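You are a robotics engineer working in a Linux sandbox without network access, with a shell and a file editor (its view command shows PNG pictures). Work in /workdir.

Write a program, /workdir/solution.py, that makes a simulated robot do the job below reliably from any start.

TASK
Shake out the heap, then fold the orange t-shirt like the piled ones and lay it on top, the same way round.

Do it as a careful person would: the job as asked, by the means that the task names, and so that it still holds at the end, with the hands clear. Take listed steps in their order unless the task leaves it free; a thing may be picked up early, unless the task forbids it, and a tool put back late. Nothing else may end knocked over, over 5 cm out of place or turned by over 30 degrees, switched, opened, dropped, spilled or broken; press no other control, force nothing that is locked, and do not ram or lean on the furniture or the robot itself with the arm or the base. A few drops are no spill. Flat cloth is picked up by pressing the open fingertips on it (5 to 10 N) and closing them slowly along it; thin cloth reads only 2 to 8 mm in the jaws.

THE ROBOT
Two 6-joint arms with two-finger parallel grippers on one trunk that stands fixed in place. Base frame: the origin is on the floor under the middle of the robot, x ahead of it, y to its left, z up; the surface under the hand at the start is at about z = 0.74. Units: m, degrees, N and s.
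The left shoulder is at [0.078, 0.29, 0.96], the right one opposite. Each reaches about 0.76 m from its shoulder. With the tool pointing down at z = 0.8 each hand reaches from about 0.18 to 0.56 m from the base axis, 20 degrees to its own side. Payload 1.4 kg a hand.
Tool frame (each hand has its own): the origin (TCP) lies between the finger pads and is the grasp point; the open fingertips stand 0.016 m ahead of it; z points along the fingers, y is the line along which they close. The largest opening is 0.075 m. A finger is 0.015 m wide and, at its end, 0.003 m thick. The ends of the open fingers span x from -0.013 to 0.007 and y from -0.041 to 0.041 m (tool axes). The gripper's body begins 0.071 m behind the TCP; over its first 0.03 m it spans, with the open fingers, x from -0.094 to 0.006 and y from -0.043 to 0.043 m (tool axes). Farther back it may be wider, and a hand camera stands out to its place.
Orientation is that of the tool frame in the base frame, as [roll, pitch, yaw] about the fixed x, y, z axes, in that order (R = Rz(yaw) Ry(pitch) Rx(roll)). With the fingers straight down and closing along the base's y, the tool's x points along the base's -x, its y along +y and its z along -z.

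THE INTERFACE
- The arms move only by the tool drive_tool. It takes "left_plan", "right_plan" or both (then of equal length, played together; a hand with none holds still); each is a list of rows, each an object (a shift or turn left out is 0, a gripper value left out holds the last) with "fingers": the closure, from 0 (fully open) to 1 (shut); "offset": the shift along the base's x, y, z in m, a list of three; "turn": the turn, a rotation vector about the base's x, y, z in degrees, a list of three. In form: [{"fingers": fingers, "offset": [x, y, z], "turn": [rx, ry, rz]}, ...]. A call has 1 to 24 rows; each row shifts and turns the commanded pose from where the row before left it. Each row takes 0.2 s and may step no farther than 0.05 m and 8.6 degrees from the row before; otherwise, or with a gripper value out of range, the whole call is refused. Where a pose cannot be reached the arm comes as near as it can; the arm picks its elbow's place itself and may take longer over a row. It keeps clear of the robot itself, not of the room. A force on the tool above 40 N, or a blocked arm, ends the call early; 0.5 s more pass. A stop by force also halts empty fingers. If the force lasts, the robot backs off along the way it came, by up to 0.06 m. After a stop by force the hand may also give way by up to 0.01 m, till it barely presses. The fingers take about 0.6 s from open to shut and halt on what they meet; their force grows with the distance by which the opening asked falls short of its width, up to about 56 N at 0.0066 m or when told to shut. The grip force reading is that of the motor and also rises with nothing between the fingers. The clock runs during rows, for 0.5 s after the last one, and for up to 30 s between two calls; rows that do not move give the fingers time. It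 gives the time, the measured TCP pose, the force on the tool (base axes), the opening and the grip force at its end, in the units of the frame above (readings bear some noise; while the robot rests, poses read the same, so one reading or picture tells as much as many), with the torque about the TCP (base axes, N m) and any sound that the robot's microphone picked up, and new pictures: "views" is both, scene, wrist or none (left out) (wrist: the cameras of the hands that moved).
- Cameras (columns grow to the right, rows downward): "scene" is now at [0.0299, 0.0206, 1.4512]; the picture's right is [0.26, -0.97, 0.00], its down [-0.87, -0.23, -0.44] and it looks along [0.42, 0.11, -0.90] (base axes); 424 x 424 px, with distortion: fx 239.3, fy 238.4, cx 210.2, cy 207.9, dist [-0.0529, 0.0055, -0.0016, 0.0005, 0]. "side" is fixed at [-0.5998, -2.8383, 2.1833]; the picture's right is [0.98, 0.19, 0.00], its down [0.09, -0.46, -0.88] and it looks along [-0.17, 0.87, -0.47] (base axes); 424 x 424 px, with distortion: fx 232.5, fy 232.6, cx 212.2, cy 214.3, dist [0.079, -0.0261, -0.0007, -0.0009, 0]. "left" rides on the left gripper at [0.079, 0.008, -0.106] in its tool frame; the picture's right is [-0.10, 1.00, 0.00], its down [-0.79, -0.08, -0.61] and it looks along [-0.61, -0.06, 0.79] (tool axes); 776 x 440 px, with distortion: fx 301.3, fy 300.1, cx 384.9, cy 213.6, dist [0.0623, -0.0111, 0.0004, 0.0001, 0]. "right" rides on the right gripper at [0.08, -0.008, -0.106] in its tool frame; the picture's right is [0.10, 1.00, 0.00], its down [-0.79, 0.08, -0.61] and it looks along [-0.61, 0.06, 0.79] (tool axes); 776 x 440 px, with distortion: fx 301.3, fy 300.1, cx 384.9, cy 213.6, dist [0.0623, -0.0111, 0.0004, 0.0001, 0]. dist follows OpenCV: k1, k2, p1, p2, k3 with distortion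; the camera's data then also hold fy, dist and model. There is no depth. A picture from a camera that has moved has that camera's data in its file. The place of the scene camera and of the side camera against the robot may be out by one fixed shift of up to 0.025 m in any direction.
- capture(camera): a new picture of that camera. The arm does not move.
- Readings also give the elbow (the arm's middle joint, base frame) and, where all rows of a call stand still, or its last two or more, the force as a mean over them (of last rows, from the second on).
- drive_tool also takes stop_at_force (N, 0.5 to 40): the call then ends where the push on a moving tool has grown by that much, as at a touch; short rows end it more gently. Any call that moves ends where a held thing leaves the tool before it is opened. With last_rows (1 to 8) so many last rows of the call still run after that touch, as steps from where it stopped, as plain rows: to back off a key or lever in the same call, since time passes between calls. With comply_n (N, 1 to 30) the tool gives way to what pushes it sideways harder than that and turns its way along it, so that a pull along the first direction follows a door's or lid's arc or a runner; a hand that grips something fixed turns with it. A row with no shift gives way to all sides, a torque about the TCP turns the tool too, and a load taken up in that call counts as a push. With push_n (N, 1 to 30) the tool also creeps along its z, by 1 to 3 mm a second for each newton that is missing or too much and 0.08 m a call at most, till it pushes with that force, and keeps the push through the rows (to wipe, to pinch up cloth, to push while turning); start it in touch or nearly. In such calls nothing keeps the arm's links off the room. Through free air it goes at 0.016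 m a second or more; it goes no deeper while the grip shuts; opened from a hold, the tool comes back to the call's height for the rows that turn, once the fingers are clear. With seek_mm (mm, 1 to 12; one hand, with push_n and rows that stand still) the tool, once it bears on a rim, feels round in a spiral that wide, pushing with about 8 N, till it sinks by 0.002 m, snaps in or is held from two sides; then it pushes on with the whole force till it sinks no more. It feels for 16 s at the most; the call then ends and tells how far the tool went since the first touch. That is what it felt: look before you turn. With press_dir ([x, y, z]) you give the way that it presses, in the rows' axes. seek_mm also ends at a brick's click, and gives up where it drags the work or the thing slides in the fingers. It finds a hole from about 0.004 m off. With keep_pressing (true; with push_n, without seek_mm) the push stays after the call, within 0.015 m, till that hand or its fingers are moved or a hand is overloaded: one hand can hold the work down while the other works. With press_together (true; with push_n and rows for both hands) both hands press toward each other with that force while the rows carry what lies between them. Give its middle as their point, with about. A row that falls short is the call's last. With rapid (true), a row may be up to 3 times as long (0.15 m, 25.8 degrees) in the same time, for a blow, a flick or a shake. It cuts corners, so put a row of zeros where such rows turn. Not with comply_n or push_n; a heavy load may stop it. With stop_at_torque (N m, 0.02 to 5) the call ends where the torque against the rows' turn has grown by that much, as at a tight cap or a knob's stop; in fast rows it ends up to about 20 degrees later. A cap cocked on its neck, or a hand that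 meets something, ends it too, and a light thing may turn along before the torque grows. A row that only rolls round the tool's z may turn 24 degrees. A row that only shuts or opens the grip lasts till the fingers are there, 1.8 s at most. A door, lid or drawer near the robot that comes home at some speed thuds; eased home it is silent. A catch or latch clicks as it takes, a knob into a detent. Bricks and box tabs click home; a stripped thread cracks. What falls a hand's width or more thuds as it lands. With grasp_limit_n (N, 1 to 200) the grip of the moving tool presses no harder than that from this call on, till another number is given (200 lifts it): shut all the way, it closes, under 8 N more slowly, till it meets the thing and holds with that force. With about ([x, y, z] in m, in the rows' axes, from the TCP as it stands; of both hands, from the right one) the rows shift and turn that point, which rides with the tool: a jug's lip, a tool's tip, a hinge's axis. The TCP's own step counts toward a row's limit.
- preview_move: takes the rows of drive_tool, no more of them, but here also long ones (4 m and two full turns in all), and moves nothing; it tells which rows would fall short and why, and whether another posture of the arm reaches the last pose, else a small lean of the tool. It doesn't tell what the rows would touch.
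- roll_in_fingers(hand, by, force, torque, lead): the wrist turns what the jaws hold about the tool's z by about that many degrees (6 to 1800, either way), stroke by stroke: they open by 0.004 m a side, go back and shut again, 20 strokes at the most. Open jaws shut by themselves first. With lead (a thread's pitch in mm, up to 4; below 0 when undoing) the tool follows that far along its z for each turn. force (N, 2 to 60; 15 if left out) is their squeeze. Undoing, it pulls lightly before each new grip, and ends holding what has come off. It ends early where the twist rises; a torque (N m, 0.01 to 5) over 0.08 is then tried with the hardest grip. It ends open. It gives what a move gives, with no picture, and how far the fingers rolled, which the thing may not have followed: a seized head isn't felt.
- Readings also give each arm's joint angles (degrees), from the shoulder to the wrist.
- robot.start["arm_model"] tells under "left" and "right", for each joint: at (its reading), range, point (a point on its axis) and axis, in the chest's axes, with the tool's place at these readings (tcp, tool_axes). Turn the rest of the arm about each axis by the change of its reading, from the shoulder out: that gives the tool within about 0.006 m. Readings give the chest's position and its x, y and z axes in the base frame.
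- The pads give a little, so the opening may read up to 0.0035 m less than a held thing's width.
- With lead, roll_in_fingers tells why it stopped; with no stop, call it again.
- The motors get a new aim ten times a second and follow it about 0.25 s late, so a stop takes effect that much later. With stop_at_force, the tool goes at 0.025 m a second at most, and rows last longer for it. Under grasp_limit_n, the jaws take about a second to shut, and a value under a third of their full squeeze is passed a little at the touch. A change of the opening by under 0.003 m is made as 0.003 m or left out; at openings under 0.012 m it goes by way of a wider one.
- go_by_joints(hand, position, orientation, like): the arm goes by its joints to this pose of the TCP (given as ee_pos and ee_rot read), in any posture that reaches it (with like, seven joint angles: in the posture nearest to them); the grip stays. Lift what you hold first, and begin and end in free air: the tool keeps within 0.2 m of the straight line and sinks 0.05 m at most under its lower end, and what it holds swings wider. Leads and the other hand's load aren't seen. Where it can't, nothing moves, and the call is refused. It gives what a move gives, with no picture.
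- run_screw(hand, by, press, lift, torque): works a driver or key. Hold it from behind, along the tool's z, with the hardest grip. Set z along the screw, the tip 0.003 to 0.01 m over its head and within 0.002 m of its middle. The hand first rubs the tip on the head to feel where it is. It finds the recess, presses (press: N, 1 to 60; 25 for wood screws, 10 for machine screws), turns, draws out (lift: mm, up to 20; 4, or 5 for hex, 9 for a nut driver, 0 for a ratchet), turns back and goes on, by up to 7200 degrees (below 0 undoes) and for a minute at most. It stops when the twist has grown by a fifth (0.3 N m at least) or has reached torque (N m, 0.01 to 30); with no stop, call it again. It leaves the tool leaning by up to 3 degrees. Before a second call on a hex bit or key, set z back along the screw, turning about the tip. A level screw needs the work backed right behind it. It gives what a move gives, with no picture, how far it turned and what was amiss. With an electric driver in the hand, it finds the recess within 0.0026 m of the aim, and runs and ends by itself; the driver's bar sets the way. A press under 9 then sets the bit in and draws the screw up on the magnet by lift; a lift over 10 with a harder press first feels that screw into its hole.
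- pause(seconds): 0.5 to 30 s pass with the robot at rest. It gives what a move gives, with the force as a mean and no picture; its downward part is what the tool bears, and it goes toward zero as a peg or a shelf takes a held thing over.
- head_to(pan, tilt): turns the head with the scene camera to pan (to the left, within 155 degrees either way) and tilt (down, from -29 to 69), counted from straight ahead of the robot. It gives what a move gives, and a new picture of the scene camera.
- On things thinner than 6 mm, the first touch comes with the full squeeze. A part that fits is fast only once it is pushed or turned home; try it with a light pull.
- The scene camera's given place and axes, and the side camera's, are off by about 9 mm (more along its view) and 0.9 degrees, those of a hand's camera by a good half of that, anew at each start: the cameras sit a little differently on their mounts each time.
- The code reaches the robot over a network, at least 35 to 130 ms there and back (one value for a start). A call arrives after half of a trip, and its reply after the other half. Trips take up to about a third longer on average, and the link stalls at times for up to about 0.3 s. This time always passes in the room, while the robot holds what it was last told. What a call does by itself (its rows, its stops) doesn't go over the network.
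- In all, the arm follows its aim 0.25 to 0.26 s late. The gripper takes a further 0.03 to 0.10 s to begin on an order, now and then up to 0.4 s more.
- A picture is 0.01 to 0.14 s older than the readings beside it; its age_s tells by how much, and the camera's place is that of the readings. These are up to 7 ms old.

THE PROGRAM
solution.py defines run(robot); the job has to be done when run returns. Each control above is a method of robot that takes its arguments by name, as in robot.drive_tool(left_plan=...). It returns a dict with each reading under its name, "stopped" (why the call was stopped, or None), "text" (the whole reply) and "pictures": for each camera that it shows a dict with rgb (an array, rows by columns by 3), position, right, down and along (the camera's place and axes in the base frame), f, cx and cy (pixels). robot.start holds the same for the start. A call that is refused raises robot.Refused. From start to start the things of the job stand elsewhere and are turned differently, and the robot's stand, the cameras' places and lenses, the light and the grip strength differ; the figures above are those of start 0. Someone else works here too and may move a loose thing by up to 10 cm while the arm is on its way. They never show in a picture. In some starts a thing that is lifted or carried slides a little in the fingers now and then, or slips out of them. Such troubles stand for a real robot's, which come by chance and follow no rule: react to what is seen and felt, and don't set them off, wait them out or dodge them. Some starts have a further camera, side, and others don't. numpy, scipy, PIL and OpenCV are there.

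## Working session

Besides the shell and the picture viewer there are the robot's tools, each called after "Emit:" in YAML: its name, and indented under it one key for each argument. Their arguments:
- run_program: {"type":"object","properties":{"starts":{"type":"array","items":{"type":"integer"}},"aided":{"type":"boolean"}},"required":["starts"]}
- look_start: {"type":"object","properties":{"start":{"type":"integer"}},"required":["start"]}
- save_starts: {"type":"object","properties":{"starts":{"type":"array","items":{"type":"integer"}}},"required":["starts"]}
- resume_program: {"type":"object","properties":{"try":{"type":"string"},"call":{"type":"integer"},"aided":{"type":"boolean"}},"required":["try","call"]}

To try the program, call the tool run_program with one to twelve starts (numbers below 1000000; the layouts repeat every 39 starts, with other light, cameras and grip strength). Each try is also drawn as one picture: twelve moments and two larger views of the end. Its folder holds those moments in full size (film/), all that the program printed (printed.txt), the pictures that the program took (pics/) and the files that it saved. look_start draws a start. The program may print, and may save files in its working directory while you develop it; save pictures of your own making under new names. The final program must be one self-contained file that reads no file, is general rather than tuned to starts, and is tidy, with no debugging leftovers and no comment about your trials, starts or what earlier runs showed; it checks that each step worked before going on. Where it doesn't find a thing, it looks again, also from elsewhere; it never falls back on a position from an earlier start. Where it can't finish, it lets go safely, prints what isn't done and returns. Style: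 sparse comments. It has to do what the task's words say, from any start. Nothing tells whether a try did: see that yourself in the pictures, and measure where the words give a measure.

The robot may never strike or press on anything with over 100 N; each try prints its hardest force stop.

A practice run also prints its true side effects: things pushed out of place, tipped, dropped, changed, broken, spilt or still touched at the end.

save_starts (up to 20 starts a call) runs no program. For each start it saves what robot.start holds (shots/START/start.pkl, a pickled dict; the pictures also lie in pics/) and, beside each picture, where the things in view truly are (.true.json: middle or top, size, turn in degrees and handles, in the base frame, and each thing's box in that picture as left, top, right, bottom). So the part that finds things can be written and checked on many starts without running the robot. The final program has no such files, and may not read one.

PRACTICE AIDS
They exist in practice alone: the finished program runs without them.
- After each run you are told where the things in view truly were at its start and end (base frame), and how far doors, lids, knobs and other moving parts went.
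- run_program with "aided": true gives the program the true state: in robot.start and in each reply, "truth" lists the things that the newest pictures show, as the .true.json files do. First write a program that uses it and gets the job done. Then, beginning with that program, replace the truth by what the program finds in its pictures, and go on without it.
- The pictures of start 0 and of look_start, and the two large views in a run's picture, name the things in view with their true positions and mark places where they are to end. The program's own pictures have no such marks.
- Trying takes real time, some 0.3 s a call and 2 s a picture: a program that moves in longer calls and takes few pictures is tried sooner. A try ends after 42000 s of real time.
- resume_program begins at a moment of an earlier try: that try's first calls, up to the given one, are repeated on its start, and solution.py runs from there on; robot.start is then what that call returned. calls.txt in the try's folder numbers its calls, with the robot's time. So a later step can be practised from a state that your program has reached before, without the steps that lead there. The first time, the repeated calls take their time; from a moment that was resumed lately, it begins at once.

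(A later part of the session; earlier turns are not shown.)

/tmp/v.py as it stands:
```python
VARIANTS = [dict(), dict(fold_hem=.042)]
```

```bash
cd /workdir; ls runs | tail -30; ls runs/061_start237; cat dev/pk3.py; cat dev/pk5.py; cat dev/dbg.py; cat dev/bk.sh dev/mk.sh
```

```text
059_start178
059_start179
059_start180
059_start181
059_start186
059_start187
060_start196
060_start197
060_start198
060_start199
060_start201
060_start203
060_start206
060_start208
060_start212
060_start219
060_start220
060_start225
061_start235
061_start236
061_start237
061_start242
061_start245
061_start246
061_start247
061_start248
061_start259
061_start263
061_start264
061_start265
al01.jpg
al02.jpg
al03.jpg
al04.jpg
al05.jpg
al06.jpg
al07.jpg
al08.jpg
al09.jpg
al10.jpg
al11.jpg
al12.jpg
al13.jpg
al14.jpg
al15.jpg
al16.jpg
al17.jpg
al18.jpg
al19.jpg
al20.jpg
al21.jpg
al22.jpg
al23.jpg
al24.jpg
al25.jpg
al26.jpg
al27.jpg
al28.jpg
al29.jpg
al30.jpg
al31.jpg
al32.jpg
al33.jpg
al34.jpg
calls.txt
cam.pkl
film.png
log.txt
ov047.jpg
ov048.jpg
ov049.jpg
ov062.jpg
peek1.pkl
printed.txt
see002.npz
see003.npz
see006.npz
see014.npz
see031.npz
see038.npz
see053.npz
see066.npz
see083.npz
see095.npz
see114.npz
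see127.npz
solution.py
state.pkl
import sys, pickle, glob
exec(''.join(open('/workdir/dev/'+f).read() for f in ('p1_base.py','p2_arm.py','p3_see.py','p4_job.py')))
sys.path.insert(0,'/workdir/dev'); from sv import rect
def tr(T):
    o=[t for t in T if 'orange' in t['name']][0]; p=[t for t in T if 'teal' in t['name']]
    return o,(Frame(*p[0]['centre'][:2],p[0]['yaw']+90) if p else None)
def r(x): return '     -     ' if x is None else '%5.0f %5.0f'%tuple(np.array(x)[:2]*1e3)
ims=[]
for f in sys.argv[1:]:
    d=pickle.load(open(f,'rb')); pile=Frame(*d['pile']); P=tr(d['during'])[1] or pile
    o=tr(d['during'])[0]; n=P.local(np.array(o['neck'])); c=P.local(np.array(o['centre']))
    cam=HandCamera.__new__(HandCamera); cam.shift=d['shift']; v0=cam.view(*d['sight']); tip=d['sight'][1]
    v=adjust([(v0, tip, vec(.006, .006, .003, 3, 3, 3))], [(TEAL, NEAR_EDGES, pile)], freedom=0)[0][0]
    s=find_star(v,pile); z=PILE_TOP+.016
    pts=np.array([pile(a,-.077,z) for a in np.linspace(.015,.05,12)]); fo,of=v.ends(ORANGE,pts,0*pts-pile.axes[1],.04); side=-np.median(of[fo]) if fo.sum()>3 else np.nan
    B=np.linspace(-.05,.05,21); pts=np.array([pile(.083,b,z) for b in B]); f2,o2=v.ends(ORANGE,pts,0*pts+pile.axes[0],.04); far=np.median(o2[f2]); sl=np.degrees(np.polyfit(B[f2],o2[f2],1)[0])
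    name=f.split('start')[-1][:-4].replace('/peek',':')
    print('%-6s neck %s c %s rot %4.0f | scene %s | star %s side %4.0f (%d) far %4.0f slope %4.0f  dtip %s'%(name,r(n),r(c),np.degrees(np.arctan2(*(n-c)[1::-1])),r(d['scene']),r(s),side*1e3,fo.sum(),far*1e3,-sl,(pile.axes@(v.position+v.axes@v0.axes.T@(tip-v0.position)-tip)*1e3).round()))
    v.rgb=np.nan_to_num(v.rgb,nan=30); sc=.26/260
    im=rect(v,pile,z,(-.13,.13),(-.13,.13),sc)[:260,:260].copy()
    cv2.polylines(im,[np.round((.13-FOLDED[:,::-1])/sc).astype(np.int32)],True,(0,255,255),1)
    cv2.circle(im,(int((.13-n[1])/sc),int((.13-n[0])/sc)),2,(255,0,255),-1)
    cv2.putText(im,name,(5,255),0,.5,(255,255,255),1); ims.append(im)
while len(ims)%6: ims.append(ims[0]*0)
cv2.imwrite('/workdir/m.png',np.vstack([np.hstack(ims[i:i+6]) for i in range(0,len(ims),6)])[:,:,::-1])
import sys, pickle, glob
exec(''.join(open('/workdir/dev/'+f).read() for f in ('p1_base.py','p2_arm.py','p3_see.py','p4_job.py')))
sys.path.insert(0,'/workdir/dev'); import vis
def tr(T):
    o=[t for t in T if 'orange' in t['name']][0]; p=[t for t in T if 'teal' in t['name']]
    return o,(Frame(*p[0]['centre'][:2],p[0]['yaw']+90) if p else None)
R=[]
for f in sys.argv[1:]:
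    d=pickle.load(open(f,'rb')); pile=Frame(*d['pile']); P=tr(d['during'])[1] or pile
    o=tr(d['during'])[0]; n=P.local(np.array(o['neck'])); c=P.local(np.array(o['centre']))
    cam=HandCamera.__new__(HandCamera); cam.shift=d['shift']; v0=cam.view(*d['sight']); tip=d['sight'][1]
    v=adjust([(v0,tip,vec(.006,.006,.003,3,3,3))],[(TEAL,NEAR_EDGES,pile)],freedom=0)[0][0]
    s=find_star(v,pile)
    name=f.split('runs/')[-1][:-4].replace('/peek',':').replace('_start','/')
    if s is None: print(name,'none'); continue
    sl=shoulder_slope(v,pile,s[1]); t=np.nan if sl is None else sl-SQUARE_SLOPE
    rot=np.arctan2(*(n-c)[1::-1])
    print('%-10s ahead %4.0f (%4.0f) aside %4.0f (%4.0f) turn %5.2f (%5.2f) neck %4.0f'%(name,(s[0]-STAR_ON_PILE[0])*1e3,c[0]*1e3,(s[1]-STAR_ON_PILE[1])*650,c[1]*1e3,t,rot,n[1]*1e3)); R.append([s[0]-STAR_ON_PILE[0],c[0],(s[1]-STAR_ON_PILE[1])*.65,c[1],t,rot])
R=np.array(R); R=R[np.isfinite(R).all(1)]
for i in (0,2,4): w=np.polyfit(R[:,i],R[:,i+1],1); print(w.round(3),(np.polyval(w,R[:,i])-R[:,i+1]).std().round(4))


# ================================================================ development only
import os, time, traceback, pickle
START = int(os.getcwd().split('start')[-1].split('_')[0]) if 'start' in os.getcwd() else 0
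LOG = open('log.txt', 'w')
def log(*a): print(*a, file=LOG, flush=True)
def truth_frames(T):
    o = [t for t in T if 'orange' in t['name']]; p = [t for t in T if 'teal' in t['name']]
    return (o[0] if o else None), (Frame(*p[0]['centre'][:2], p[0]['yaw'] + 90) if p else None)
def fs(f): return 'None' if f is None else '(%.3f %.3f %.1f)' % (f.x, f.y, f.angle)
class Spy:
    def __init__(s, robot): s.robot = robot; s.start = robot.start; s.Refused = robot.Refused; s.t0 = time.time(); s.job = None; s.n = 0; s.T = robot.start.get('truth')
    def __getattr__(s, name):
        def call(**k):
            fr = [f.name for f in traceback.extract_stack()[:-1] if f.name not in ('<module>', 'run', 'run0', 'play', 'go', '<listcomp>', 'see', 'attempt', 'shake_and_lay')]
            fr = fr[fr.index('do') + 1:] if 'do' in fr else fr[-3:]
            tag = '>'.join(fr)
            if name == 'drive_tool' and 'views' not in k:
                for key, v in SPY_VIEWS.items():
                    if tag.startswith(key[0]) and key[1] in tag: k['views'] = v
            r = getattr(s.robot, name)(**k); s.n += 1
            line = '%03d %-28s t=%.0f/%.0f' % (s.n, tag, r.get('time', 0), time.time() - s.t0)
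            if name == 'drive_tool':
                for h in HANDS:
                    if h + '_plan' in k:
                        R = Rotation.from_euler('xyz', r[h + '_ee_rot'], degrees=True).as_matrix(); p = np.array(r[h + '_ee_pos']) + TIP * R[:, 2]
                        line += ' | %s %s e%s F%s g%.4f' % (h[0], p.round(3), ((p - s.job.arms.aim[h][0]) * 1e3).round().astype(int), np.round(r.get(h + '_mean force', r[h + '_force'])).astype(int), r[h + '_finger_gap'])
            log(line)
            if r.get('stopped') or 'short by' in r.get('text', ''):
                t = [l for l in r['text'].split('\n') if 'short by' in l or 'stopped in' in l]; log('   !!', t, [(r[h + '_ee_rot'], r[h + '_joint angles']) for h in HANDS]); print('!!', s.n, tag, str(t)[2:32])
            if r.get('truth') and r.get('pictures'):
                s.T = r['truth']; o, p = truth_frames(s.T)
                if o: log('      T', 'c',  o['centre'], 'top', o['top_z'], 'open', o['lies_open'], 'neck', o['neck'], 'own', o['own_corners'], 'pile', fs(p), 'corners', o['corners'])
            return r
        return call
SPY_VIEWS = {('stack', 'swing'): 'scene', ('fold_hem', 'carry'): 'scene'}
see0 = Job.see
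def see(self, scene):
    ok = see0(self, scene); pickle.dump(scene, open('see%03d.pkl' % self.robot.n, 'wb'), protocol=4) if 0 else np.savez_compressed('see%03d.npz' % self.robot.n, rgb=(scene.rgb - 3).round().clip(0, 255).astype(np.uint8), position=scene.position, axes=scene.axes, focal=scene.focal, centre=scene.centre, lens=scene.lens); sh = self.shirt; sp = sh.spread(); hv = None
    msg = 'see: pile %s state %d area %.4f' % (fs(self.pile), self.state, sh.area)
    if sp: msg += ' spread %s ov %.3f hem %s' % (fs(sp), overlap(sh.mask, drawn(SHIRT, sp)), [round(float(sh.reach(sp, a, -1)), 3) for a in (.1, 0, -.1)])
    if .01 < sh.area < .07 and self.state != PILED: bx = sh.box(8); msg += ' box %s %.3f x %.3f' % (fs(bx[0]), 2 * bx[1], 2 * bx[2])
    if hv: msg += ' halved %s fold %.3f slope %.2f hemtips %s' % (fs(hv[0]), hv[1], hv[2], [round(float(sh.reach(hv[0], a, 1)), 3) for a in (.125, -.125)])
    if self.robot.T:
        o, p = truth_frames(self.robot.T); f = sp or (hv and hv[0])
        if p and self.pile: msg += ' | pile err %s %.1f' % ((p.local(self.pile(0, 0))[:2] * 1e3).round(), self.pile.angle - p.angle)
        if o and f: msg += ' neck %s open %.2f top %.3f hem %s' % ((f.local(np.array(o['neck']))[:2] * 1e3).round(), o['lies_open'], o['top_z'], (f.local(np.array(o['own_corners'][:2]))[:, :2] * 1e3).round().tolist())
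    log('   ', msg)
    return ok
Job.see = see
init0 = Job.__init__
def init(self, robot): init0(self, robot); robot.job = self
Job.__init__ = init
run0 = run
def closeup(spy):
    job = spy.job; p = job.pile
    if spy.T: p = truth_frames(spy.T)[1] or p
    job.arms.travel(job.arms.arrange({'right': (p(-.03, 0, .92), facing(p.angle, -5))}), views='wrist', openings=[.075])
    job.arms.travel(job.arms.arrange({'right': (p(-.03, -.1, .89), facing(80, 20))}), views='wrist')
    job.arms.park(views='scene')
    pickle.dump((job.camera_shift, job.camera_turn), open('cam.pkl', 'wb'))
    o, p = truth_frames(spy.T or [])
    if o and p: print('END c', (p.local(np.array(o['centre']))[:2] * 1e3).round(), 'top', o['top_z'], 'neck', (p.local(np.array(o['neck']))[:2] * 1e3).round())
def run(robot):
    spy = Spy(robot)
    run0(spy)
    if spy.job.state == PILED: closeup(spy)
stand0 = Job.standing
def standing(self, hand):
    t0 = time.process_time(); out = stand0(self, hand); tip, att = self.arms.pose(hand)
    log('       stand', hand, 'off', ((out[0] - tip) * 1e3).round(), 'rot(tool)', (att.T @ turn_between(att, out[1])).round(1), 'slope %.1f' % np.degrees(out[1][2, 1]), 'agree %.2f' % AG[0], 'at', out[0][:2].round(3), 'cpu %.1f' % (time.process_time() - t0))
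    return out
Job.standing = standing
align0 = Shirt.align
NA = [0]; AG = [0]
def align(self, view, tip):
    out = align0(self, view, tip); im = np.ascontiguousarray(np.nan_to_num(view.rgb, nan=60).clip(0, 255).astype(np.uint8)[:, :, ::-1])
    for x, y in out[0].project(self.rim()[0]).clip(-9, 999): cv2.circle(im, (int(x), int(y)), 1, (255, 0, 0), -1)
    AG[0] = out[1]; NA[0] += 1; cv2.imwrite('al%02d.jpg' % NA[0], im[:350]); return out
Shirt.align = align
down0 = Job.set_down
def set_down(self, wish, *a):
    log('       wish', {h: wish[h][0][:2].round(3).tolist() for h in wish}); return down0(self, wish, *a)
Job.set_down = set_down
cal0 = Job.calibrate
def calibrate(self):
    cal0(self); pickle.dump((self.camera_shift, self.camera_turn, {h: c.shift for h, c in self.cameras.items()}, self.gaze), open('state.pkl', 'wb'))
Job.calibrate = calibrate
def restore(self, run):
    self.camera_shift, self.camera_turn, shifts, self.gaze = pickle.load(open('/workdir/runs/%s_start%d/state.pkl' % (run, START), 'rb'))
    self.cameras = {h: HandCamera.__new__(HandCamera) for h in HANDS}
    for h in HANDS: self.cameras[h].shift = shifts[h]
over0 = Job.overhang
def overhang(self, back, side, goal):
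    e = over0(self, back, side, goal); v = self.bare_view(); f = self.shirt.follow(v, back, side, goal)
    log('       overhang', side, {h: round(float(x) * 1e3, 1) for h, x in e.items()}, 'body', (goal.local(f(0, 0))[:2] * 1e3).round(), round(f.angle - goal.angle, 1))
    A, B = np.meshgrid(np.arange(.27, -.19, -.002), np.arange(.24, -.24, -.002), indexing='ij')
    im = np.ascontiguousarray(np.nan_to_num(v.sample(f.world(np.dstack([A, B, A * 0 + .75])))).clip(0, 255).astype(np.uint8)[:, :, ::-1])
    for y in (0, -.08, .08): cv2.line(im, (int((.24 - y) / .002), 0), (int((.24 - y) / .002), 230), (255, 255, 0), 1)
    cv2.imwrite('ov%03d.jpg' % self.robot.n, im); return e
Job.overhang = overhang
land0 = Job.landing
def landing(self):
    f = land0(self); log('       landing', (np.array(f) * 1e3).round()); return f
Job.landing = landing
def minit(self, *a): Exception.__init__(self, *a); log('   ' + type(self).__name__.upper(), *a); print(type(self).__name__, *a)
Failed.__init__ = minit
ch0 = Shirt.changed
def changed(self, view):
    c = ch0(self, view); log('       changed %.3f' % c); return c
Shirt.changed = changed
#!/bin/bash
cd /workdir/dev; cp p2_arm.py p2_$1.py; cp p3_see.py p3_$1.py; cp p4_job.py p4_$1.py; ./mk.sh dev/v.py
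#!/bin/bash
cd /workdir; cat dev/p1_base.py dev/p2_arm.py dev/p3_see.py dev/p4_job.py > solution.py
[ "$1" = final ] || cat dev/dbg.py $@ >> solution.py
python3 -m py_compile solution.py && wc -l solution.py
```

```bash
cd /workdir; cat runs/061_start237/log.txt | cut -c1-220 | tail -120
```

```text
       overhang 1 {'left': 0.0, 'right': -5.3} body [-1.  4.] 5.5
063 fold_left>fold_side>let_go   t=166/1714 | l [0.565 0.084 0.763] e[-1  1  6] F[-2  1  1] g0.0297 | r [0.331 0.043 0.774] e[4 2 9] F[0 1 1] g0.0294
064 fold_left>fold_side>let_go   t=168/1752 | l [0.562 0.078 0.849] e[-5  5 -7] F[-4  3 -2] g0.0297 | r [0.281 0.022 0.867] e[-2 -4 -2] F[ 2  0 -1] g0.0297
065 look>park>travel             t=172/1755 | l [0.251 0.523 0.961] e[1 3 1] F[3 2 1] g0.0297 | r [ 0.2   -0.58   0.983] e[0 0 3] F[-3  5 -3] g0.0297
066 look                         t=0/1756
      T c [0.415, 0.053, 0.75] top 0.783 open 0.42 neck [0.274, 0.015, 0.742] own [[0.575, 0.059, 0.772], [0.562, 0.104, 0.758], [0.329, 0.061, 0.751], [0.346, 0.052, 0.783]] pile (0.327 -0.293 -3.0) corners [[0.267, 0.0
    see: pile (0.318 -0.290 -2.2) state 4 area 0.0404 box (0.424 0.058 13.8) 0.339 x 0.127 | pile err [-9.  3.] 0.8
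       wish {'left': [0.549, 0.132], 'right': [0.57, 0.052]}
067 fold_hem>straddle>set_down>set_down>travel t=177/1759 | l [0.538 0.16  0.877] e[-4  4  3] F[-9 -2  0] g0.0297 | r [0.575 0.027 0.878] e[-2 -2  5] F[-12  -3   0] g0.0297
068 fold_hem>straddle>set_down>set_down t=178/1760 | l [0.545 0.134 0.81 ] e[-4  3  9] F[-3  0  2] g0.0498 | r [0.571 0.05  0.814] e[ 1 -2 12] F[1 1 3] g0.0495
069 fold_hem>straddle>set_down>set_down>press t=182/1764 | l [0.548 0.137 0.765] e[ 4  2 18] F[1 1 4] g0.0495 | r [0.57  0.048 0.765] e[ 5  1 23] F[-3 -2  5] g0.0495
      T c [0.415, 0.053, 0.75] top 0.783 open 0.42 neck [0.274, 0.015, 0.742] own [[0.575, 0.059, 0.772], [0.562, 0.104, 0.758], [0.329, 0.061, 0.751], [0.346, 0.052, 0.783]] pile (0.327 -0.293 -3.0) corners [[0.267, 0.0
       changed 0.000
       stand left off [-17.   2.  -1.] rot(tool) [ 1.4 -1.6  2.4] slope -49.9 agree 0.89 at [0.531 0.138] cpu 0.1
       stand right off [-29.  -7.  -1.] rot(tool) [ -3.5 -11.8  -2.3] slope 50.4 agree 0.97 at [0.541 0.041] cpu 0.1
070 fold_hem>straddle>set_down>set_down t=183/1766 | l [0.569 0.132 0.796] e[2 7 6] F[-7 -1  2] g0.0498 | r [0.607 0.062 0.803] e[ 6 -1 14] F[-8 -2  2] g0.0495
071 fold_hem>straddle>set_down>set_down>press t=186/1769 | l [0.566 0.13  0.765] e[ 4  1 19] F[-1  1  3] g0.0495 | r [0.6   0.059 0.765] e[ 6  2 26] F[1 0 3] g0.0492
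      T c [0.415, 0.053, 0.75] top 0.783 open 0.42 neck [0.274, 0.015, 0.742] own [[0.575, 0.059, 0.772], [0.562, 0.104, 0.758], [0.329, 0.061, 0.751], [0.346, 0.052, 0.783]] pile (0.327 -0.293 -3.0) corners [[0.267, 0.0
       stand left off [-16.   1.  -1.] rot(tool) [ 1.4 -1.9  2.6] slope -49.8 agree 0.88 at [0.55  0.131] cpu 0.1
       stand right off [-12.  -5.  -1.] rot(tool) [-0.9 -4.3  3.7] slope 50.5 agree 1.00 at [0.588 0.055] cpu 0.1
072 fold_hem>straddle>set_down>set_down t=188/1770 | l [0.56  0.13  0.782] e[-6  4 -8] F[ 0  0 -1] g0.0498 | r [0.578 0.056 0.778] e[ -5  -5 -12] F[ 9  2 -3] g0.0495
073 fold_hem>straddle>set_down>set_down>press t=191/1785 | l [0.565 0.13  0.765] e[ 4  1 19] F[0 1 3] g0.0495 | r [0.581 0.056 0.765] e[ 4  1 24] F[5 0 3] g0.0492
      T c [0.415, 0.053, 0.75] top 0.783 open 0.42 neck [0.274, 0.015, 0.742] own [[0.575, 0.059, 0.772], [0.562, 0.104, 0.758], [0.329, 0.061, 0.751], [0.346, 0.052, 0.783]] pile (0.327 -0.293 -3.0) corners [[0.267, 0.0
       stand left off [-16.  -0.  -2.] rot(tool) [ 1.3 -1.7  2.7] slope -49.7 agree 0.88 at [0.548 0.13 ] cpu 0.1
       stand right off [-12.  -5.  -2.] rot(tool) [0. 0. 0.] slope 49.6 agree 0.97 at [0.569 0.051] cpu 0.1
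074 fold_hem>straddle>grounded   t=192/1786 | l [0.565 0.13  0.766] e[ 2  2 12] F[0 0 3] g0.0498 | r [0.581 0.056 0.766] e[ 2 -1 17] F[7 1 0] g0.0495
075 fold_hem>wedge               t=193/1790 | l [0.565 0.118 0.766] e[ 0  3 10] F[0 0 0] g0.0498 | r [0.582 0.062 0.766] e[ 6 -9 13] F[ 0 -3  2] g0.0495
076 fold_hem>gather              t=196/1837 | l [0.568 0.111 0.751] e[ 1  5 13] F[0 1 1] g0.0069 | r [0.576 0.075 0.751] e[ 4 -5 14] F[-5 -3  2] g0.0051
077 fold_hem>carry               t=201/2000 | l [0.316 0.047 0.817] e[0 1 8] F[1 0 1] g0.0066 | r [0.32  0.02  0.818] e[0 4 9] F[1 2 2] g0.0048
      T c [0.354, 0.038, 0.767] top 0.847 open 0.25 neck [0.274, 0.015, 0.742] own [[0.32, 0.005, 0.828], [0.317, 0.045, 0.816], [0.328, 0.061, 0.75], [0.348, 0.052, 0.776]] pile (0.327 -0.293 -3.0) corners [[0.267, 0.1,
078 fold_hem>carry               t=203/2044 | l [0.318 0.054 0.803] e[  8 -17  19] F[-1 -4  0] g0.0066 | r [0.322 0.013 0.807] e[-4 21 23] F[0 5 3] g0.0048
      T c [0.355, 0.038, 0.764] top 0.835 open 0.25 neck [0.274, 0.015, 0.742] own [[0.321, 0.0, 0.817], [0.316, 0.047, 0.804], [0.328, 0.06, 0.749], [0.35, 0.051, 0.77]] pile (0.327 -0.293 -3.0) corners [[0.267, 0.099, 
079 fold_hem>unclasp             t=204/2070 | l [0.311 0.07  0.791] e[1 0 7] F[-1 -1  1] g0.0324 | r [ 0.325 -0.007  0.791] e[-1  1  7] F[0 2 2] g0.0318
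080 fold_hem>unclasp             t=205/2106 | l [0.271 0.069 0.786] e[-5  6 -2] F[ 1  1 -1] g0.0324 | r [ 0.291 -0.021  0.786] e[-1 -4 -2] F[-2 -2 -2] g0.0318
081 fold_hem>unclasp             t=207/2128 | l [0.26  0.119 0.884] e[-5  8 -3] F[-1 -2 -3] g0.0324 | r [ 0.298 -0.068  0.886] e[-4 -3 -2] F[-1  2 -2] g0.0318
082 look>park>travel             t=212/2132 | l [0.249 0.52  0.964] e[-1  0  4] F[-3 -5 -4] g0.0324 | r [ 0.2   -0.58   0.986] e[0 0 6] F[-2  6 -4] g0.0318
083 look                         t=0/2133
      T c [0.352, 0.036, 0.757] top 0.799 open 0.25 neck [0.274, 0.015, 0.742] own [[0.288, -0.019, 0.756], [0.294, 0.04, 0.771], [0.328, 0.061, 0.749], [0.35, 0.051, 0.77]] pile (0.327 -0.293 -3.0) corners [[0.264, 0.09
    see: pile (0.318 -0.290 -2.8) state 5 area 0.0238 box (0.340 0.038 11.6) 0.174 x 0.144 | pile err [-9.  3.] 0.2
       wish {'left': [0.396, 0.095], 'right': [0.417, 0.007]}
084 stack>straddle>set_down>set_down>travel t=217/2137 | l [0.387 0.123 0.866] e[-2  4  7] F[-3  1  0] g0.0324 | r [ 0.421 -0.021  0.868] e[-2 -4  8] F[-8 -2  0] g0.0318
085 stack>straddle>set_down>set_down t=218/2137 | l [0.398 0.099 0.808] e[2 4 9] F[-2  0  1] g0.0564 | r [0.419 0.003 0.81 ] e[ 1 -4 11] F[ 0 -2  1] g0.0558
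086 stack>straddle>set_down>set_down>press t=222/2191 | l [0.392 0.101 0.75 ] e[ 2  0 10] F[0 0 4] g0.0564 | r [0.418 0.004 0.753] e[ 4  3 16] F[4 1 3] g0.0558
      T c [0.352, 0.036, 0.756] top 0.797 open 0.25 neck [0.274, 0.015, 0.742] own [[0.288, -0.019, 0.756], [0.294, 0.04, 0.77], [0.328, 0.061, 0.749], [0.35, 0.052, 0.77]] pile (0.327 -0.293 -3.0) corners [[0.264, 0.094
       changed 0.000
       stand left off [-2. -0.  0.] rot(tool) [11.7  7.1 11.1] slope -16.7 agree 0.93 at [0.39 0.1 ] cpu 0.1
       stand right off [-5.  4. -4.] rot(tool) [ 0.3 -0.1  1. ] slope -15.1 agree 0.97 at [0.413 0.007] cpu 0.1
087 stack>straddle>set_down>set_down t=223/2221 | l [0.396 0.096 0.785] e[-5  7 -1] F[ 0  0 -3] g0.0564 | r [0.419 0.005 0.785] e[-3 -4 -5] F[ 1  0 -2] g0.0558
088 stack>straddle>set_down>set_down>press t=226/2301 | l [0.399 0.096 0.75 ] e[ 3  1 10] F[ 0 -1  2] g0.0564 | r [0.422 0.004 0.753] e[ 3  1 14] F[1 0 3] g0.0558
      T c [0.351, 0.037, 0.755] top 0.795 open 0.25 neck [0.274, 0.015, 0.742] own [[0.288, -0.019, 0.756], [0.294, 0.042, 0.768], [0.328, 0.061, 0.749], [0.35, 0.053, 0.768]] pile (0.327 -0.293 -3.0) corners [[0.264, 0.
       stand left off [ 1.  0. -2.] rot(tool) [0.1 0.4 4.3] slope -12.3 agree 0.96 at [0.4   0.096] cpu 0.1
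       stand right off [-4.  3. -4.] rot(tool) [0.2 0.4 1. ] slope -15.1 agree 0.97 at [0.418 0.007] cpu 0.1
089 stack>straddle>grounded      t=227/2329 | l [0.398 0.096 0.75 ] e[0 3 6] F[-3  0  1] g0.0564 | r [0.421 0.005 0.754] e[ 1 -1  9] F[-1 -1  2] g0.0558
090 stack>gather                 t=230/2401 | l [0.392 0.09  0.747] e[8 1 9] F[ 4 -1  0] g0.0069 | r [0.412 0.005 0.75 ] e[ 6  4 12] F[3 2 1] g0.0045
   MISSED the fingers got no hold of the fold
091 ease                         t=231/2442 | l [0.389 0.093 0.755] e[-3  3  0] F[-1 -1 -1] g0.0069 | r [0.411 0.002 0.758] e[-1 -3  0] F[-2 -1 -2] g0.0045
092 let_go                       t=237/2579 | l [0.389 0.094 0.754] e[-3  4 -1] F[ 0  0 -2] g0.0300 | r [0.411 0.002 0.758] e[-1 -3  0] F[3 1 0] g0.0306
093 let_go                       t=239/2620 | l [0.383 0.145 0.849] e[-4  3 -3] F[-1 -1 -2] g0.0300 | r [ 0.429 -0.035  0.86 ] e[-3 -1 -4] F[ 3  1 -2] g0.0306
094 look>park>travel             t=242/2623 | l [0.251 0.524 0.959] e[ 1  4 -1] F[1 1 0] g0.0300 | r [ 0.203 -0.582  0.983] e[ 3 -2  3] F[ 1  0 -1] g0.0306
095 look                         t=0/2623
      T c [0.352, 0.037, 0.755] top 0.789 open 0.24 neck [0.273, 0.019, 0.742] own [[0.286, -0.014, 0.75], [0.296, 0.045, 0.764], [0.329, 0.063, 0.749], [0.354, 0.053, 0.768]] pile (0.327 -0.293 -3.0) corners [[0.267, 0.
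    see: pile (0.318 -0.290 -2.7) state 5 area 0.0235 box (0.340 0.039 9.1) 0.174 x 0.144 | pile err [-9.  3.] 0.3
       wish {'left': [0.394, 0.093], 'right': [0.415, 0.006]}
096 stack>straddle>set_down>set_down>travel t=246/2627 | l [0.388 0.122 0.867] e[1 5 8] F[-2  0  0] g0.0300 | r [ 0.42  -0.026  0.869] e[-1 -7 10] F[-4 -2  0] g0.0306
097 stack>straddle>set_down>set_down t=247/2627 | l [0.395 0.098 0.807] e[1 5 9] F[0 0 3] g0.0558 | r [0.419 0.    0.811] e[ 3 -5 13] F[-2 -1  1] g0.0564
098 stack>straddle>set_down>set_down>press t=251/2679 | l [0.389 0.101 0.75 ] e[1 2 9] F[ 1 -1  2] g0.0558 | r [0.417 0.001 0.753] e[ 5  1 16] F[1 0 3] g0.0564
      T c [0.352, 0.038, 0.755] top 0.786 open 0.24 neck [0.273, 0.019, 0.742] own [[0.286, -0.014, 0.751], [0.296, 0.045, 0.763], [0.329, 0.063, 0.749], [0.353, 0.053, 0.767]] pile (0.327 -0.293 -3.0) corners [[0.267, 0
       changed 0.000
       stand left off [ 0.  0. -2.] rot(tool) [0. 0. 0.] slope -15.0 agree 0.79 at [0.389 0.101] cpu 0.1
       stand right off [-0.  7. -4.] rot(tool) [-0.2 -0.4 -1.4] slope -13.7 agree 0.94 at [0.417 0.008] cpu 0.1
099 stack>straddle>set_down>set_down t=252/2707 | l [0.394 0.094 0.783] e[-3  8 -3] F[-3  1 -1] g0.0558 | r [ 0.413 -0.     0.785] e[-1 -5 -5] F[-2 -1 -1] g0.0564
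100 stack>straddle>set_down>set_down>press t=256/2766 | l [0.397 0.092 0.75 ] e[ 5  1 10] F[1 0 3] g0.0558 | r [ 0.415 -0.001  0.753] e[ 4  1 14] F[2 0 3] g0.0564
      T c [0.352, 0.038, 0.755] top 0.787 open 0.24 neck [0.273, 0.019, 0.742] own [[0.286, -0.014, 0.752], [0.295, 0.046, 0.763], [0.329, 0.063, 0.749], [0.353, 0.054, 0.766]] pile (0.327 -0.293 -3.0) corners [[0.267, 0
       stand left off [ 2.  0. -2.] rot(tool) [-2.5 -0.7  3. ] slope -11.2 agree 1.00 at [0.399 0.092] cpu 0.1
       stand right off [ 0.  7. -5.] rot(tool) [-0.7 -0.6 -1.8] slope -13.1 agree 0.90 at [0.415 0.006] cpu 0.1
101 stack>straddle>set_down>set_down t=257/2795 | l [0.391 0.092 0.784] e[ 0  6 -2] F[ 1  0 -2] g0.0558 | r [ 0.411 -0.001  0.784] e[-4 -5 -5] F[ 2  1 -3] g0.0564
102 stack>straddle>set_down>set_down>press t=260/2863 | l [0.391 0.093 0.749] e[ 5  2 10] F[ 1 -1  3] g0.0558 | r [ 0.415 -0.002  0.753] e[ 3  0 14] F[1 1 2] g0.0564
      T c [0.352, 0.038, 0.755] top 0.787 open 0.25 neck [0.273, 0.019, 0.742] own [[0.286, -0.014, 0.752], [0.295, 0.046, 0.763], [0.329, 0.063, 0.749], [0.353, 0.054, 0.766]] pile (0.327 -0.293 -3.0) corners [[0.267, 0
       stand left off [ 2.  0. -2.] rot(tool) [0. 0. 0.] slope -15.0 agree 0.83 at [0.393 0.094] cpu 0.1
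       stand right off [-1.  7. -5.] rot(tool) [-1.1 -0.9 -2.2] slope -12.8 agree 0.90 at [0.414 0.005] cpu 0.1
103 stack>straddle>grounded      t=261/2892 | l [0.391 0.092 0.75 ] e[2 3 6] F[-1  0  2] g0.0558 | r [ 0.414 -0.002  0.754] e[ 1 -3  9] F[-6 -1  1] g0.0564
104 stack>gather                 t=264/2964 | l [0.384 0.088 0.747] e[ 9  2 10] F[2 0 2] g0.0078 | r [ 0.404 -0.002  0.75 ] e[ 5  1 11] F[3 1 2] g0.0048
105 stack>swing>carry            t=268/3075 | l [0.314 0.08  0.984] e[-1  3 -1] F[ 1  0 -4] g0.0072 | r [ 0.339 -0.025  0.988] e[-2  0  1] F[ 0  0 -2] g0.0045
      T c [0.315, 0.033, 0.945] top 1.019 open 0.1 neck [0.309, 0.039, 0.859] own [[0.307, 0.006, 0.867], [0.289, 0.055, 0.897], [0.314, 0.063, 0.926], [0.304, 0.046, 0.956]] pile (0.327 -0.293 -3.0) corners [[0.278, 0.1
106 stack>drape>swing>carry      t=271/3201 | l [ 0.38  -0.244  0.986] e[-3  5  1] F[-3  6 -1] g0.0069 | r [ 0.377 -0.35   0.993] e[-4  3  6] F[-1  5 -1] g0.0045
      T c [0.376, -0.29, 0.948] top 1.011 open 0.1 neck [0.391, -0.281, 0.866] own [[0.381, -0.312, 0.867], [0.369, -0.265, 0.891], [0.389, -0.259, 0.932], [0.369, -0.273, 0.956]] pile (0.327 -0.293 -3.0) corners [[0.374
107 stack>drape>swing>carry      t=275/3329 | l [ 0.266 -0.243  0.84 ] e[-1  0  6] F[ 0 -2 -1] g0.0066 | r [ 0.266 -0.347  0.846] e[1 1 9] F[-1  3  1] g0.0042
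      T c [0.294, -0.287, 0.831] top 0.871 open 0.21 neck [0.376, -0.271, 0.806] own [[0.358, -0.305, 0.808], [0.33, -0.261, 0.82], [0.318, -0.255, 0.839], [0.284, -0.276, 0.819]] pile (0.327 -0.293 -3.0) corners [[0.249
108 stack>drape>landing>landing>landing>peek>carry t=277/3403 | l [ 0.266 -0.243  0.84 ] e[-1  0  6] F[-1  0  0] g0.0066 | r [ 0.265 -0.348  0.849] e[0 0 7] F[-2  2  0] g0.0042
      T c [0.294, -0.288, 0.831] top 0.872 open 0.21 neck [0.376, -0.272, 0.806] own [[0.358, -0.305, 0.809], [0.329, -0.261, 0.82], [0.317, -0.256, 0.839], [0.283, -0.277, 0.819]] pile (0.327 -0.293 -3.0) corners [[0.24
109 stack>drape>landing>landing>landing>peek>carry t=278/3455 | l [ 0.266 -0.243  0.84 ] e[-1  0  6] F[0 1 0] g0.0066 | r [ 0.265 -0.348  0.843] e[0 1 6] F[0 3 2] g0.0042
       landing [0. 0. 0.]
110 stack>drape                  t=280/3499 | l [ 0.264 -0.237  0.836] e[-3  6 -8] F[ 1 -2 -2] g0.0297 | r [ 0.265 -0.35   0.85 ] e[-1 -2  3] F[ 2  1 -2] g0.0303
111 stack>drape>let_go           t=281/3526 | l [ 0.264 -0.238  0.836] e[-3  6 -8] F[ 0  1 -2] g0.0297 | r [ 0.265 -0.35   0.85 ] e[-1 -2  3] F[ 1  1 -2] g0.0303
112 stack>drape>let_go           t=283/3578 | l [ 0.254 -0.185  0.932] e[-2  5 -7] F[-1  1 -3] g0.0297 | r [ 0.247 -0.397  0.948] e[ 0 -2  2] F[ 0  3 -2] g0.0303
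113 look>park>travel             t=288/3584 | l [0.249 0.525 0.958] e[-1  5 -2] F[ 1  1 -1] g0.0297 | r [ 0.202 -0.581  0.986] e[ 2 -1  6] F[-2  4 -2] g0.0303
114 look                         t=0/3585
      T c [0.287, -0.287, 0.824] top 0.852 open 0.24 neck [0.374, -0.273, 0.806] own [[0.357, -0.305, 0.81], [0.328, -0.261, 0.82], [0.315, -0.255, 0.84], [0.28, -0.275, 0.819]] pile (0.327 -0.293 -3.0) corners [[0.215, 
    see: pile (0.318 -0.290 -2.7) state 6 area 0.0250 | pile err [-9.  3.] 0.3
115 pat>travel                   t=290/3587 | r [ 0.295 -0.293  0.923] e[ 2 -4  2] F[ 5 -1  1] g0.0303
116 pat                          t=291/3588 | r [ 0.296 -0.293  0.879] e[ 3 -4  8] F[0 0 2] g0.0564
117 pat                          t=294/3649 | r [ 0.293 -0.292  0.824] e[ 0 -4 13] F[0 1 5] g0.0561
118 pat                          t=296/3695 | r [ 0.292 -0.292  0.872] e[-1 -4  1] F[ 0  0 -3] g0.0564
119 pat                          t=296/3697 | r [ 0.274 -0.275  0.877] e[ 3 -6  6] F[ 3 -1  0] g0.0564
120 pat                          t=300/3742 | r [ 0.274 -0.274  0.82 ] e[ 3 -5  9] F[ 0 -1  3] g0.0561
121 pat                          t=301/3773 | r [ 0.27  -0.274  0.872] e[-1 -4  1] F[ 1 -1 -3] g0.0564
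122 pat                          t=302/3775 | r [ 0.271 -0.305  0.873] e[2 1 2] F[4 1 0] g0.0564
123 pat                          t=305/3819 | r [ 0.272 -0.307  0.822] e[ 3 -2 11] F[0 0 4] g0.0564
124 pat                          t=307/3853 | r [ 0.269 -0.308  0.871] e[ 0 -3  0] F[-2  1 -2] g0.0564
125 pat                          t=308/3853 | r [ 0.269 -0.307  0.922] e[ 0 -2  1] F[-1 -1 -2] g0.0564
126 look>park>travel             t=310/3855 | l [0.249 0.527 0.96 ] e[-1  7  0] F[ 0  0 -1] g0.0297 | r [ 0.202 -0.582  0.986] e[ 2 -2  6] F[-2  4 -2] g0.0564
127 look                         t=0/3856
      T c [0.281, -0.286, 0.819] top 0.846 open 0.25 neck [0.367, -0.27, 0.806] own [[0.353, -0.301, 0.81], [0.323, -0.259, 0.819], [0.308, -0.253, 0.835], [0.272, -0.272, 0.816]] pile (0.327 -0.293 -3.0) corners [[0.205
    see: pile (0.318 -0.290 -2.7) state 6 area 0.0263 | pile err [-9.  3.] 0.3
128 _run_code>closeup>travel     t=312/3858 | r [ 0.299 -0.295  0.923] e[ 2 -4  3] F[ 3 -1  1] g0.0750
      T c [0.281, -0.286, 0.819] top 0.846 open 0.25 neck [0.367, -0.27, 0.806] own [[0.353, -0.301, 0.81], [0.323, -0.259, 0.819], [0.308, -0.253, 0.835], [0.272, -0.272, 0.816]] pile (0.327 -0.293 -3.0) corners [[0.205
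129 _run_code>closeup>travel     t=315/3861 | r [ 0.292 -0.394  0.894] e[ 0 -2  4] F[2 0 0] g0.0750
      T c [0.281, -0.286, 0.819] top 0.846 open 0.25 neck [0.367, -0.27, 0.806] own [[0.353, -0.301, 0.81], [0.323, -0.259, 0.819], [0.308, -0.253, 0.835], [0.272, -0.272, 0.816]] pile (0.327 -0.293 -3.0) corners [[0.205
130 closeup>park>travel          t=319/3864 | l [0.249 0.527 0.96 ] e[-1  7  0] F[ 1  0 -1] g0.0297 | r [ 0.203 -0.581  0.986] e[ 3 -1  6] F[0 2 0] g0.0750
      T c [0.281, -0.286, 0.819] top 0.846 open 0.25 neck [0.367, -0.27, 0.806] own [[0.353, -0.301, 0.81], [0.323, -0.259, 0.819], [0.308, -0.253, 0.835], [0.272, -0.272, 0.816]] pile (0.327 -0.293 -3.0) corners [[0.205
```

```bash
cd /workdir; python3 dev/pk3.py runs/061_start*/peek*.pkl; cat dev/sv.py; cat dev/v.py
```

```text
235:1  neck    91   -25 c    -8    -4 rot  -12 | scene      -      | star   -17    -8 side   -3 (12) far  -20 slope   -6  dtip [-6. -5. -0.]
235:2  neck    96   -15 c    -1     2 rot  -10 | scene      -      | star    -7    -6 side   -4 (12) far  -18 slope    0  dtip [ -6. -11.   0.]
236:1  neck    75   -31 c    -6     1 rot  -22 | scene      -      | star   -17    11 side    3 (11) far  -20 slope  -16  dtip [ 4. -2.  0.]
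236:2  neck    86   -25 c    -1    -2 rot  -15 | scene      -      | star   -16    -9 side   -5 (9) far  -16 slope   -6  dtip [  6. -13.   0.]
237:1  neck    48    24 c   -33     3 rot   14 | scene      -      | star      -      side   16 (12) far  -32 slope   11  dtip [-4. -3. -0.]
242:1  neck    77    -8 c   -18    -3 rot   -3 | scene      -      | star   -28    -3 side    1 (10) far  -13 slope    4  dtip [ 4. -8.  0.]
242:2  neck    88    -5 c    -4     2 rot   -4 | scene      -      | star   -12     3 side   -4 (5) far   -3 slope    6  dtip [ 4. -7.  0.]
245:1  neck    63   -21 c   -15    -2 rot  -14 | scene      -      | star   -34     4 side   -2 (12) far  -21 slope  -10  dtip [ 6. -8.  0.]
245:2  neck    85   -20 c    -2     1 rot  -13 | scene      -      | star   -17     7 side   -1 (9) far  -15 slope   -5  dtip [ 5. -7.  0.]
246:1  neck    69   -21 c   -19    -5 rot  -10 | scene      -      | star   -22    -3 side  nan (0) far  -24 slope   -6  dtip [3. 1. 0.]
247:1  neck    70    -2 c   -23    -3 rot    1 | scene      -      | star   -31    -8 side   -3 (12) far  -28 slope    7  dtip [-2. -1.  0.]
247:2  neck    91    -2 c    -4     3 rot   -3 | scene      -      | star   -19    -1 side    2 (12) far  -10 slope    3  dtip [-2. -0.  0.]
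248:1  neck    96   -10 c    -4     5 rot   -9 | scene      -      | star   -14     4 side   -2 (12) far  -14 slope   -1  dtip [11.  2.  0.]
259:1  neck    77     6 c   -12     8 rot   -2 | scene      -      | star   -34     1 side  nan (0) far  -26 slope    9  dtip [ 1. -1.  0.]
259:2  neck    92     3 c     7    10 rot   -4 | scene      -      | star   -16     4 side  nan (0) far  -13 slope    6  dtip [-0. -1.  0.]
263:1  neck    71   -28 c    -8     2 rot  -21 | scene      -      | star   -17     5 side   10 (12) far  -10 slope  -12  dtip [3. 4. 1.]
263:2  neck    88   -20 c    -3     2 rot  -14 | scene      -      | star   -19    -9 side    8 (12) far  -11 slope   -7  dtip [ 5. -6.  0.]
263:3  neck    92   -10 c     2    10 rot  -13 | scene      -      | star   -17    -1 side   16 (11) far  -10 slope   -2  dtip [ 4. -5.  0.]
264:1  neck    85     3 c   -15    11 rot   -5 | scene      -      | star   -30     6 side  nan (0) far   -8 slope   -0  dtip [-3. -3.  0.]
264:2  neck    97    -5 c     1     8 rot   -8 | scene      -      | star    -8    -1 side  nan (0) far   -4 slope    4  dtip [-2. -4.  0.]
265:1  neck    59    -9 c   -33     5 rot   -9 | scene      -      | star   -39     1 side   12 (12) far  -25 slope   -7  dtip [4. 1. 0.]
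265:2  neck    87     1 c   -11     7 rot   -3 | scene      -      | star   -14     3 side   14 (12) far    3 slope    6  dtip [3. 3. 0.]
# sv.py mode idx cols dirs : calibrated top views; mode t (table) or p (pile)
import sys,glob,re
exec(''.join(open(f'/workdir/dev/{n}.py').read() for n in('p1_base','p2_arm','p3_see')))
def load(f):
    d=np.load(f); v=View.__new__(View)
    for k in d: setattr(v,k,d[k])
    v.rgb=v.rgb.astype(np.float32)+3; return v
def rect(v,fr,z,a,b,s):
    A,B=np.meshgrid(np.arange(a[1],a[0],-s),np.arange(b[1],b[0],-s),indexing='ij')
    px=v.project(fr.world(np.stack([A,B,A*0+z],-1))).astype(np.float32)
    return np.ascontiguousarray(cv2.remap(v.rgb,px,None,cv2.INTER_CUBIC).clip(0,255).astype(np.uint8))
def sheet(ims,cols):
    while len(ims)%cols: ims.append(ims[0]*0)
    cv2.imwrite('/workdir/m.png',np.vstack([np.hstack(ims[i:i+cols]) for i in range(0,len(ims),cols)])[:,:,::-1])
if __name__=='__main__':
    mode=sys.argv[1]; idx=eval(sys.argv[2]+','); ims=[]
    for d in sys.argv[4:]:
        fs=sorted(glob.glob(d+'/see*.npz'))
        for i in idx:
            f=fs[min(i,len(fs)-1)]; v=load(f)
            im=rect(v,Frame(0,0,0),.746,(.2,.7),(-.16,.38),.0015)
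            cv2.putText(im,d.split('start')[-1]+':'+f[-7:-4],(2,12),0,.45,(255,255,0),1); ims.append(im)
    sheet(ims,int(sys.argv[3]))
NL = [0]
sight0 = Arms.sight
def sight(self, hand):
    s = sight0(self, hand); self.last_sight = s; self.last_truth = self.reading.get('truth'); return s
Arms.sight = sight
land1 = Job.landing
def landing(self):
    NL[0] += 1; f = land1(self)
    pickle.dump(dict(sight=self.arms.last_sight, shift=self.cameras['right'].shift, pile=(self.pile.x, self.pile.y, self.pile.angle), during=self.arms.last_truth, scene=None, wrist=f), open('peek%d.pkl' % NL[0], 'wb'))
    return f
Job.landing = landing
```

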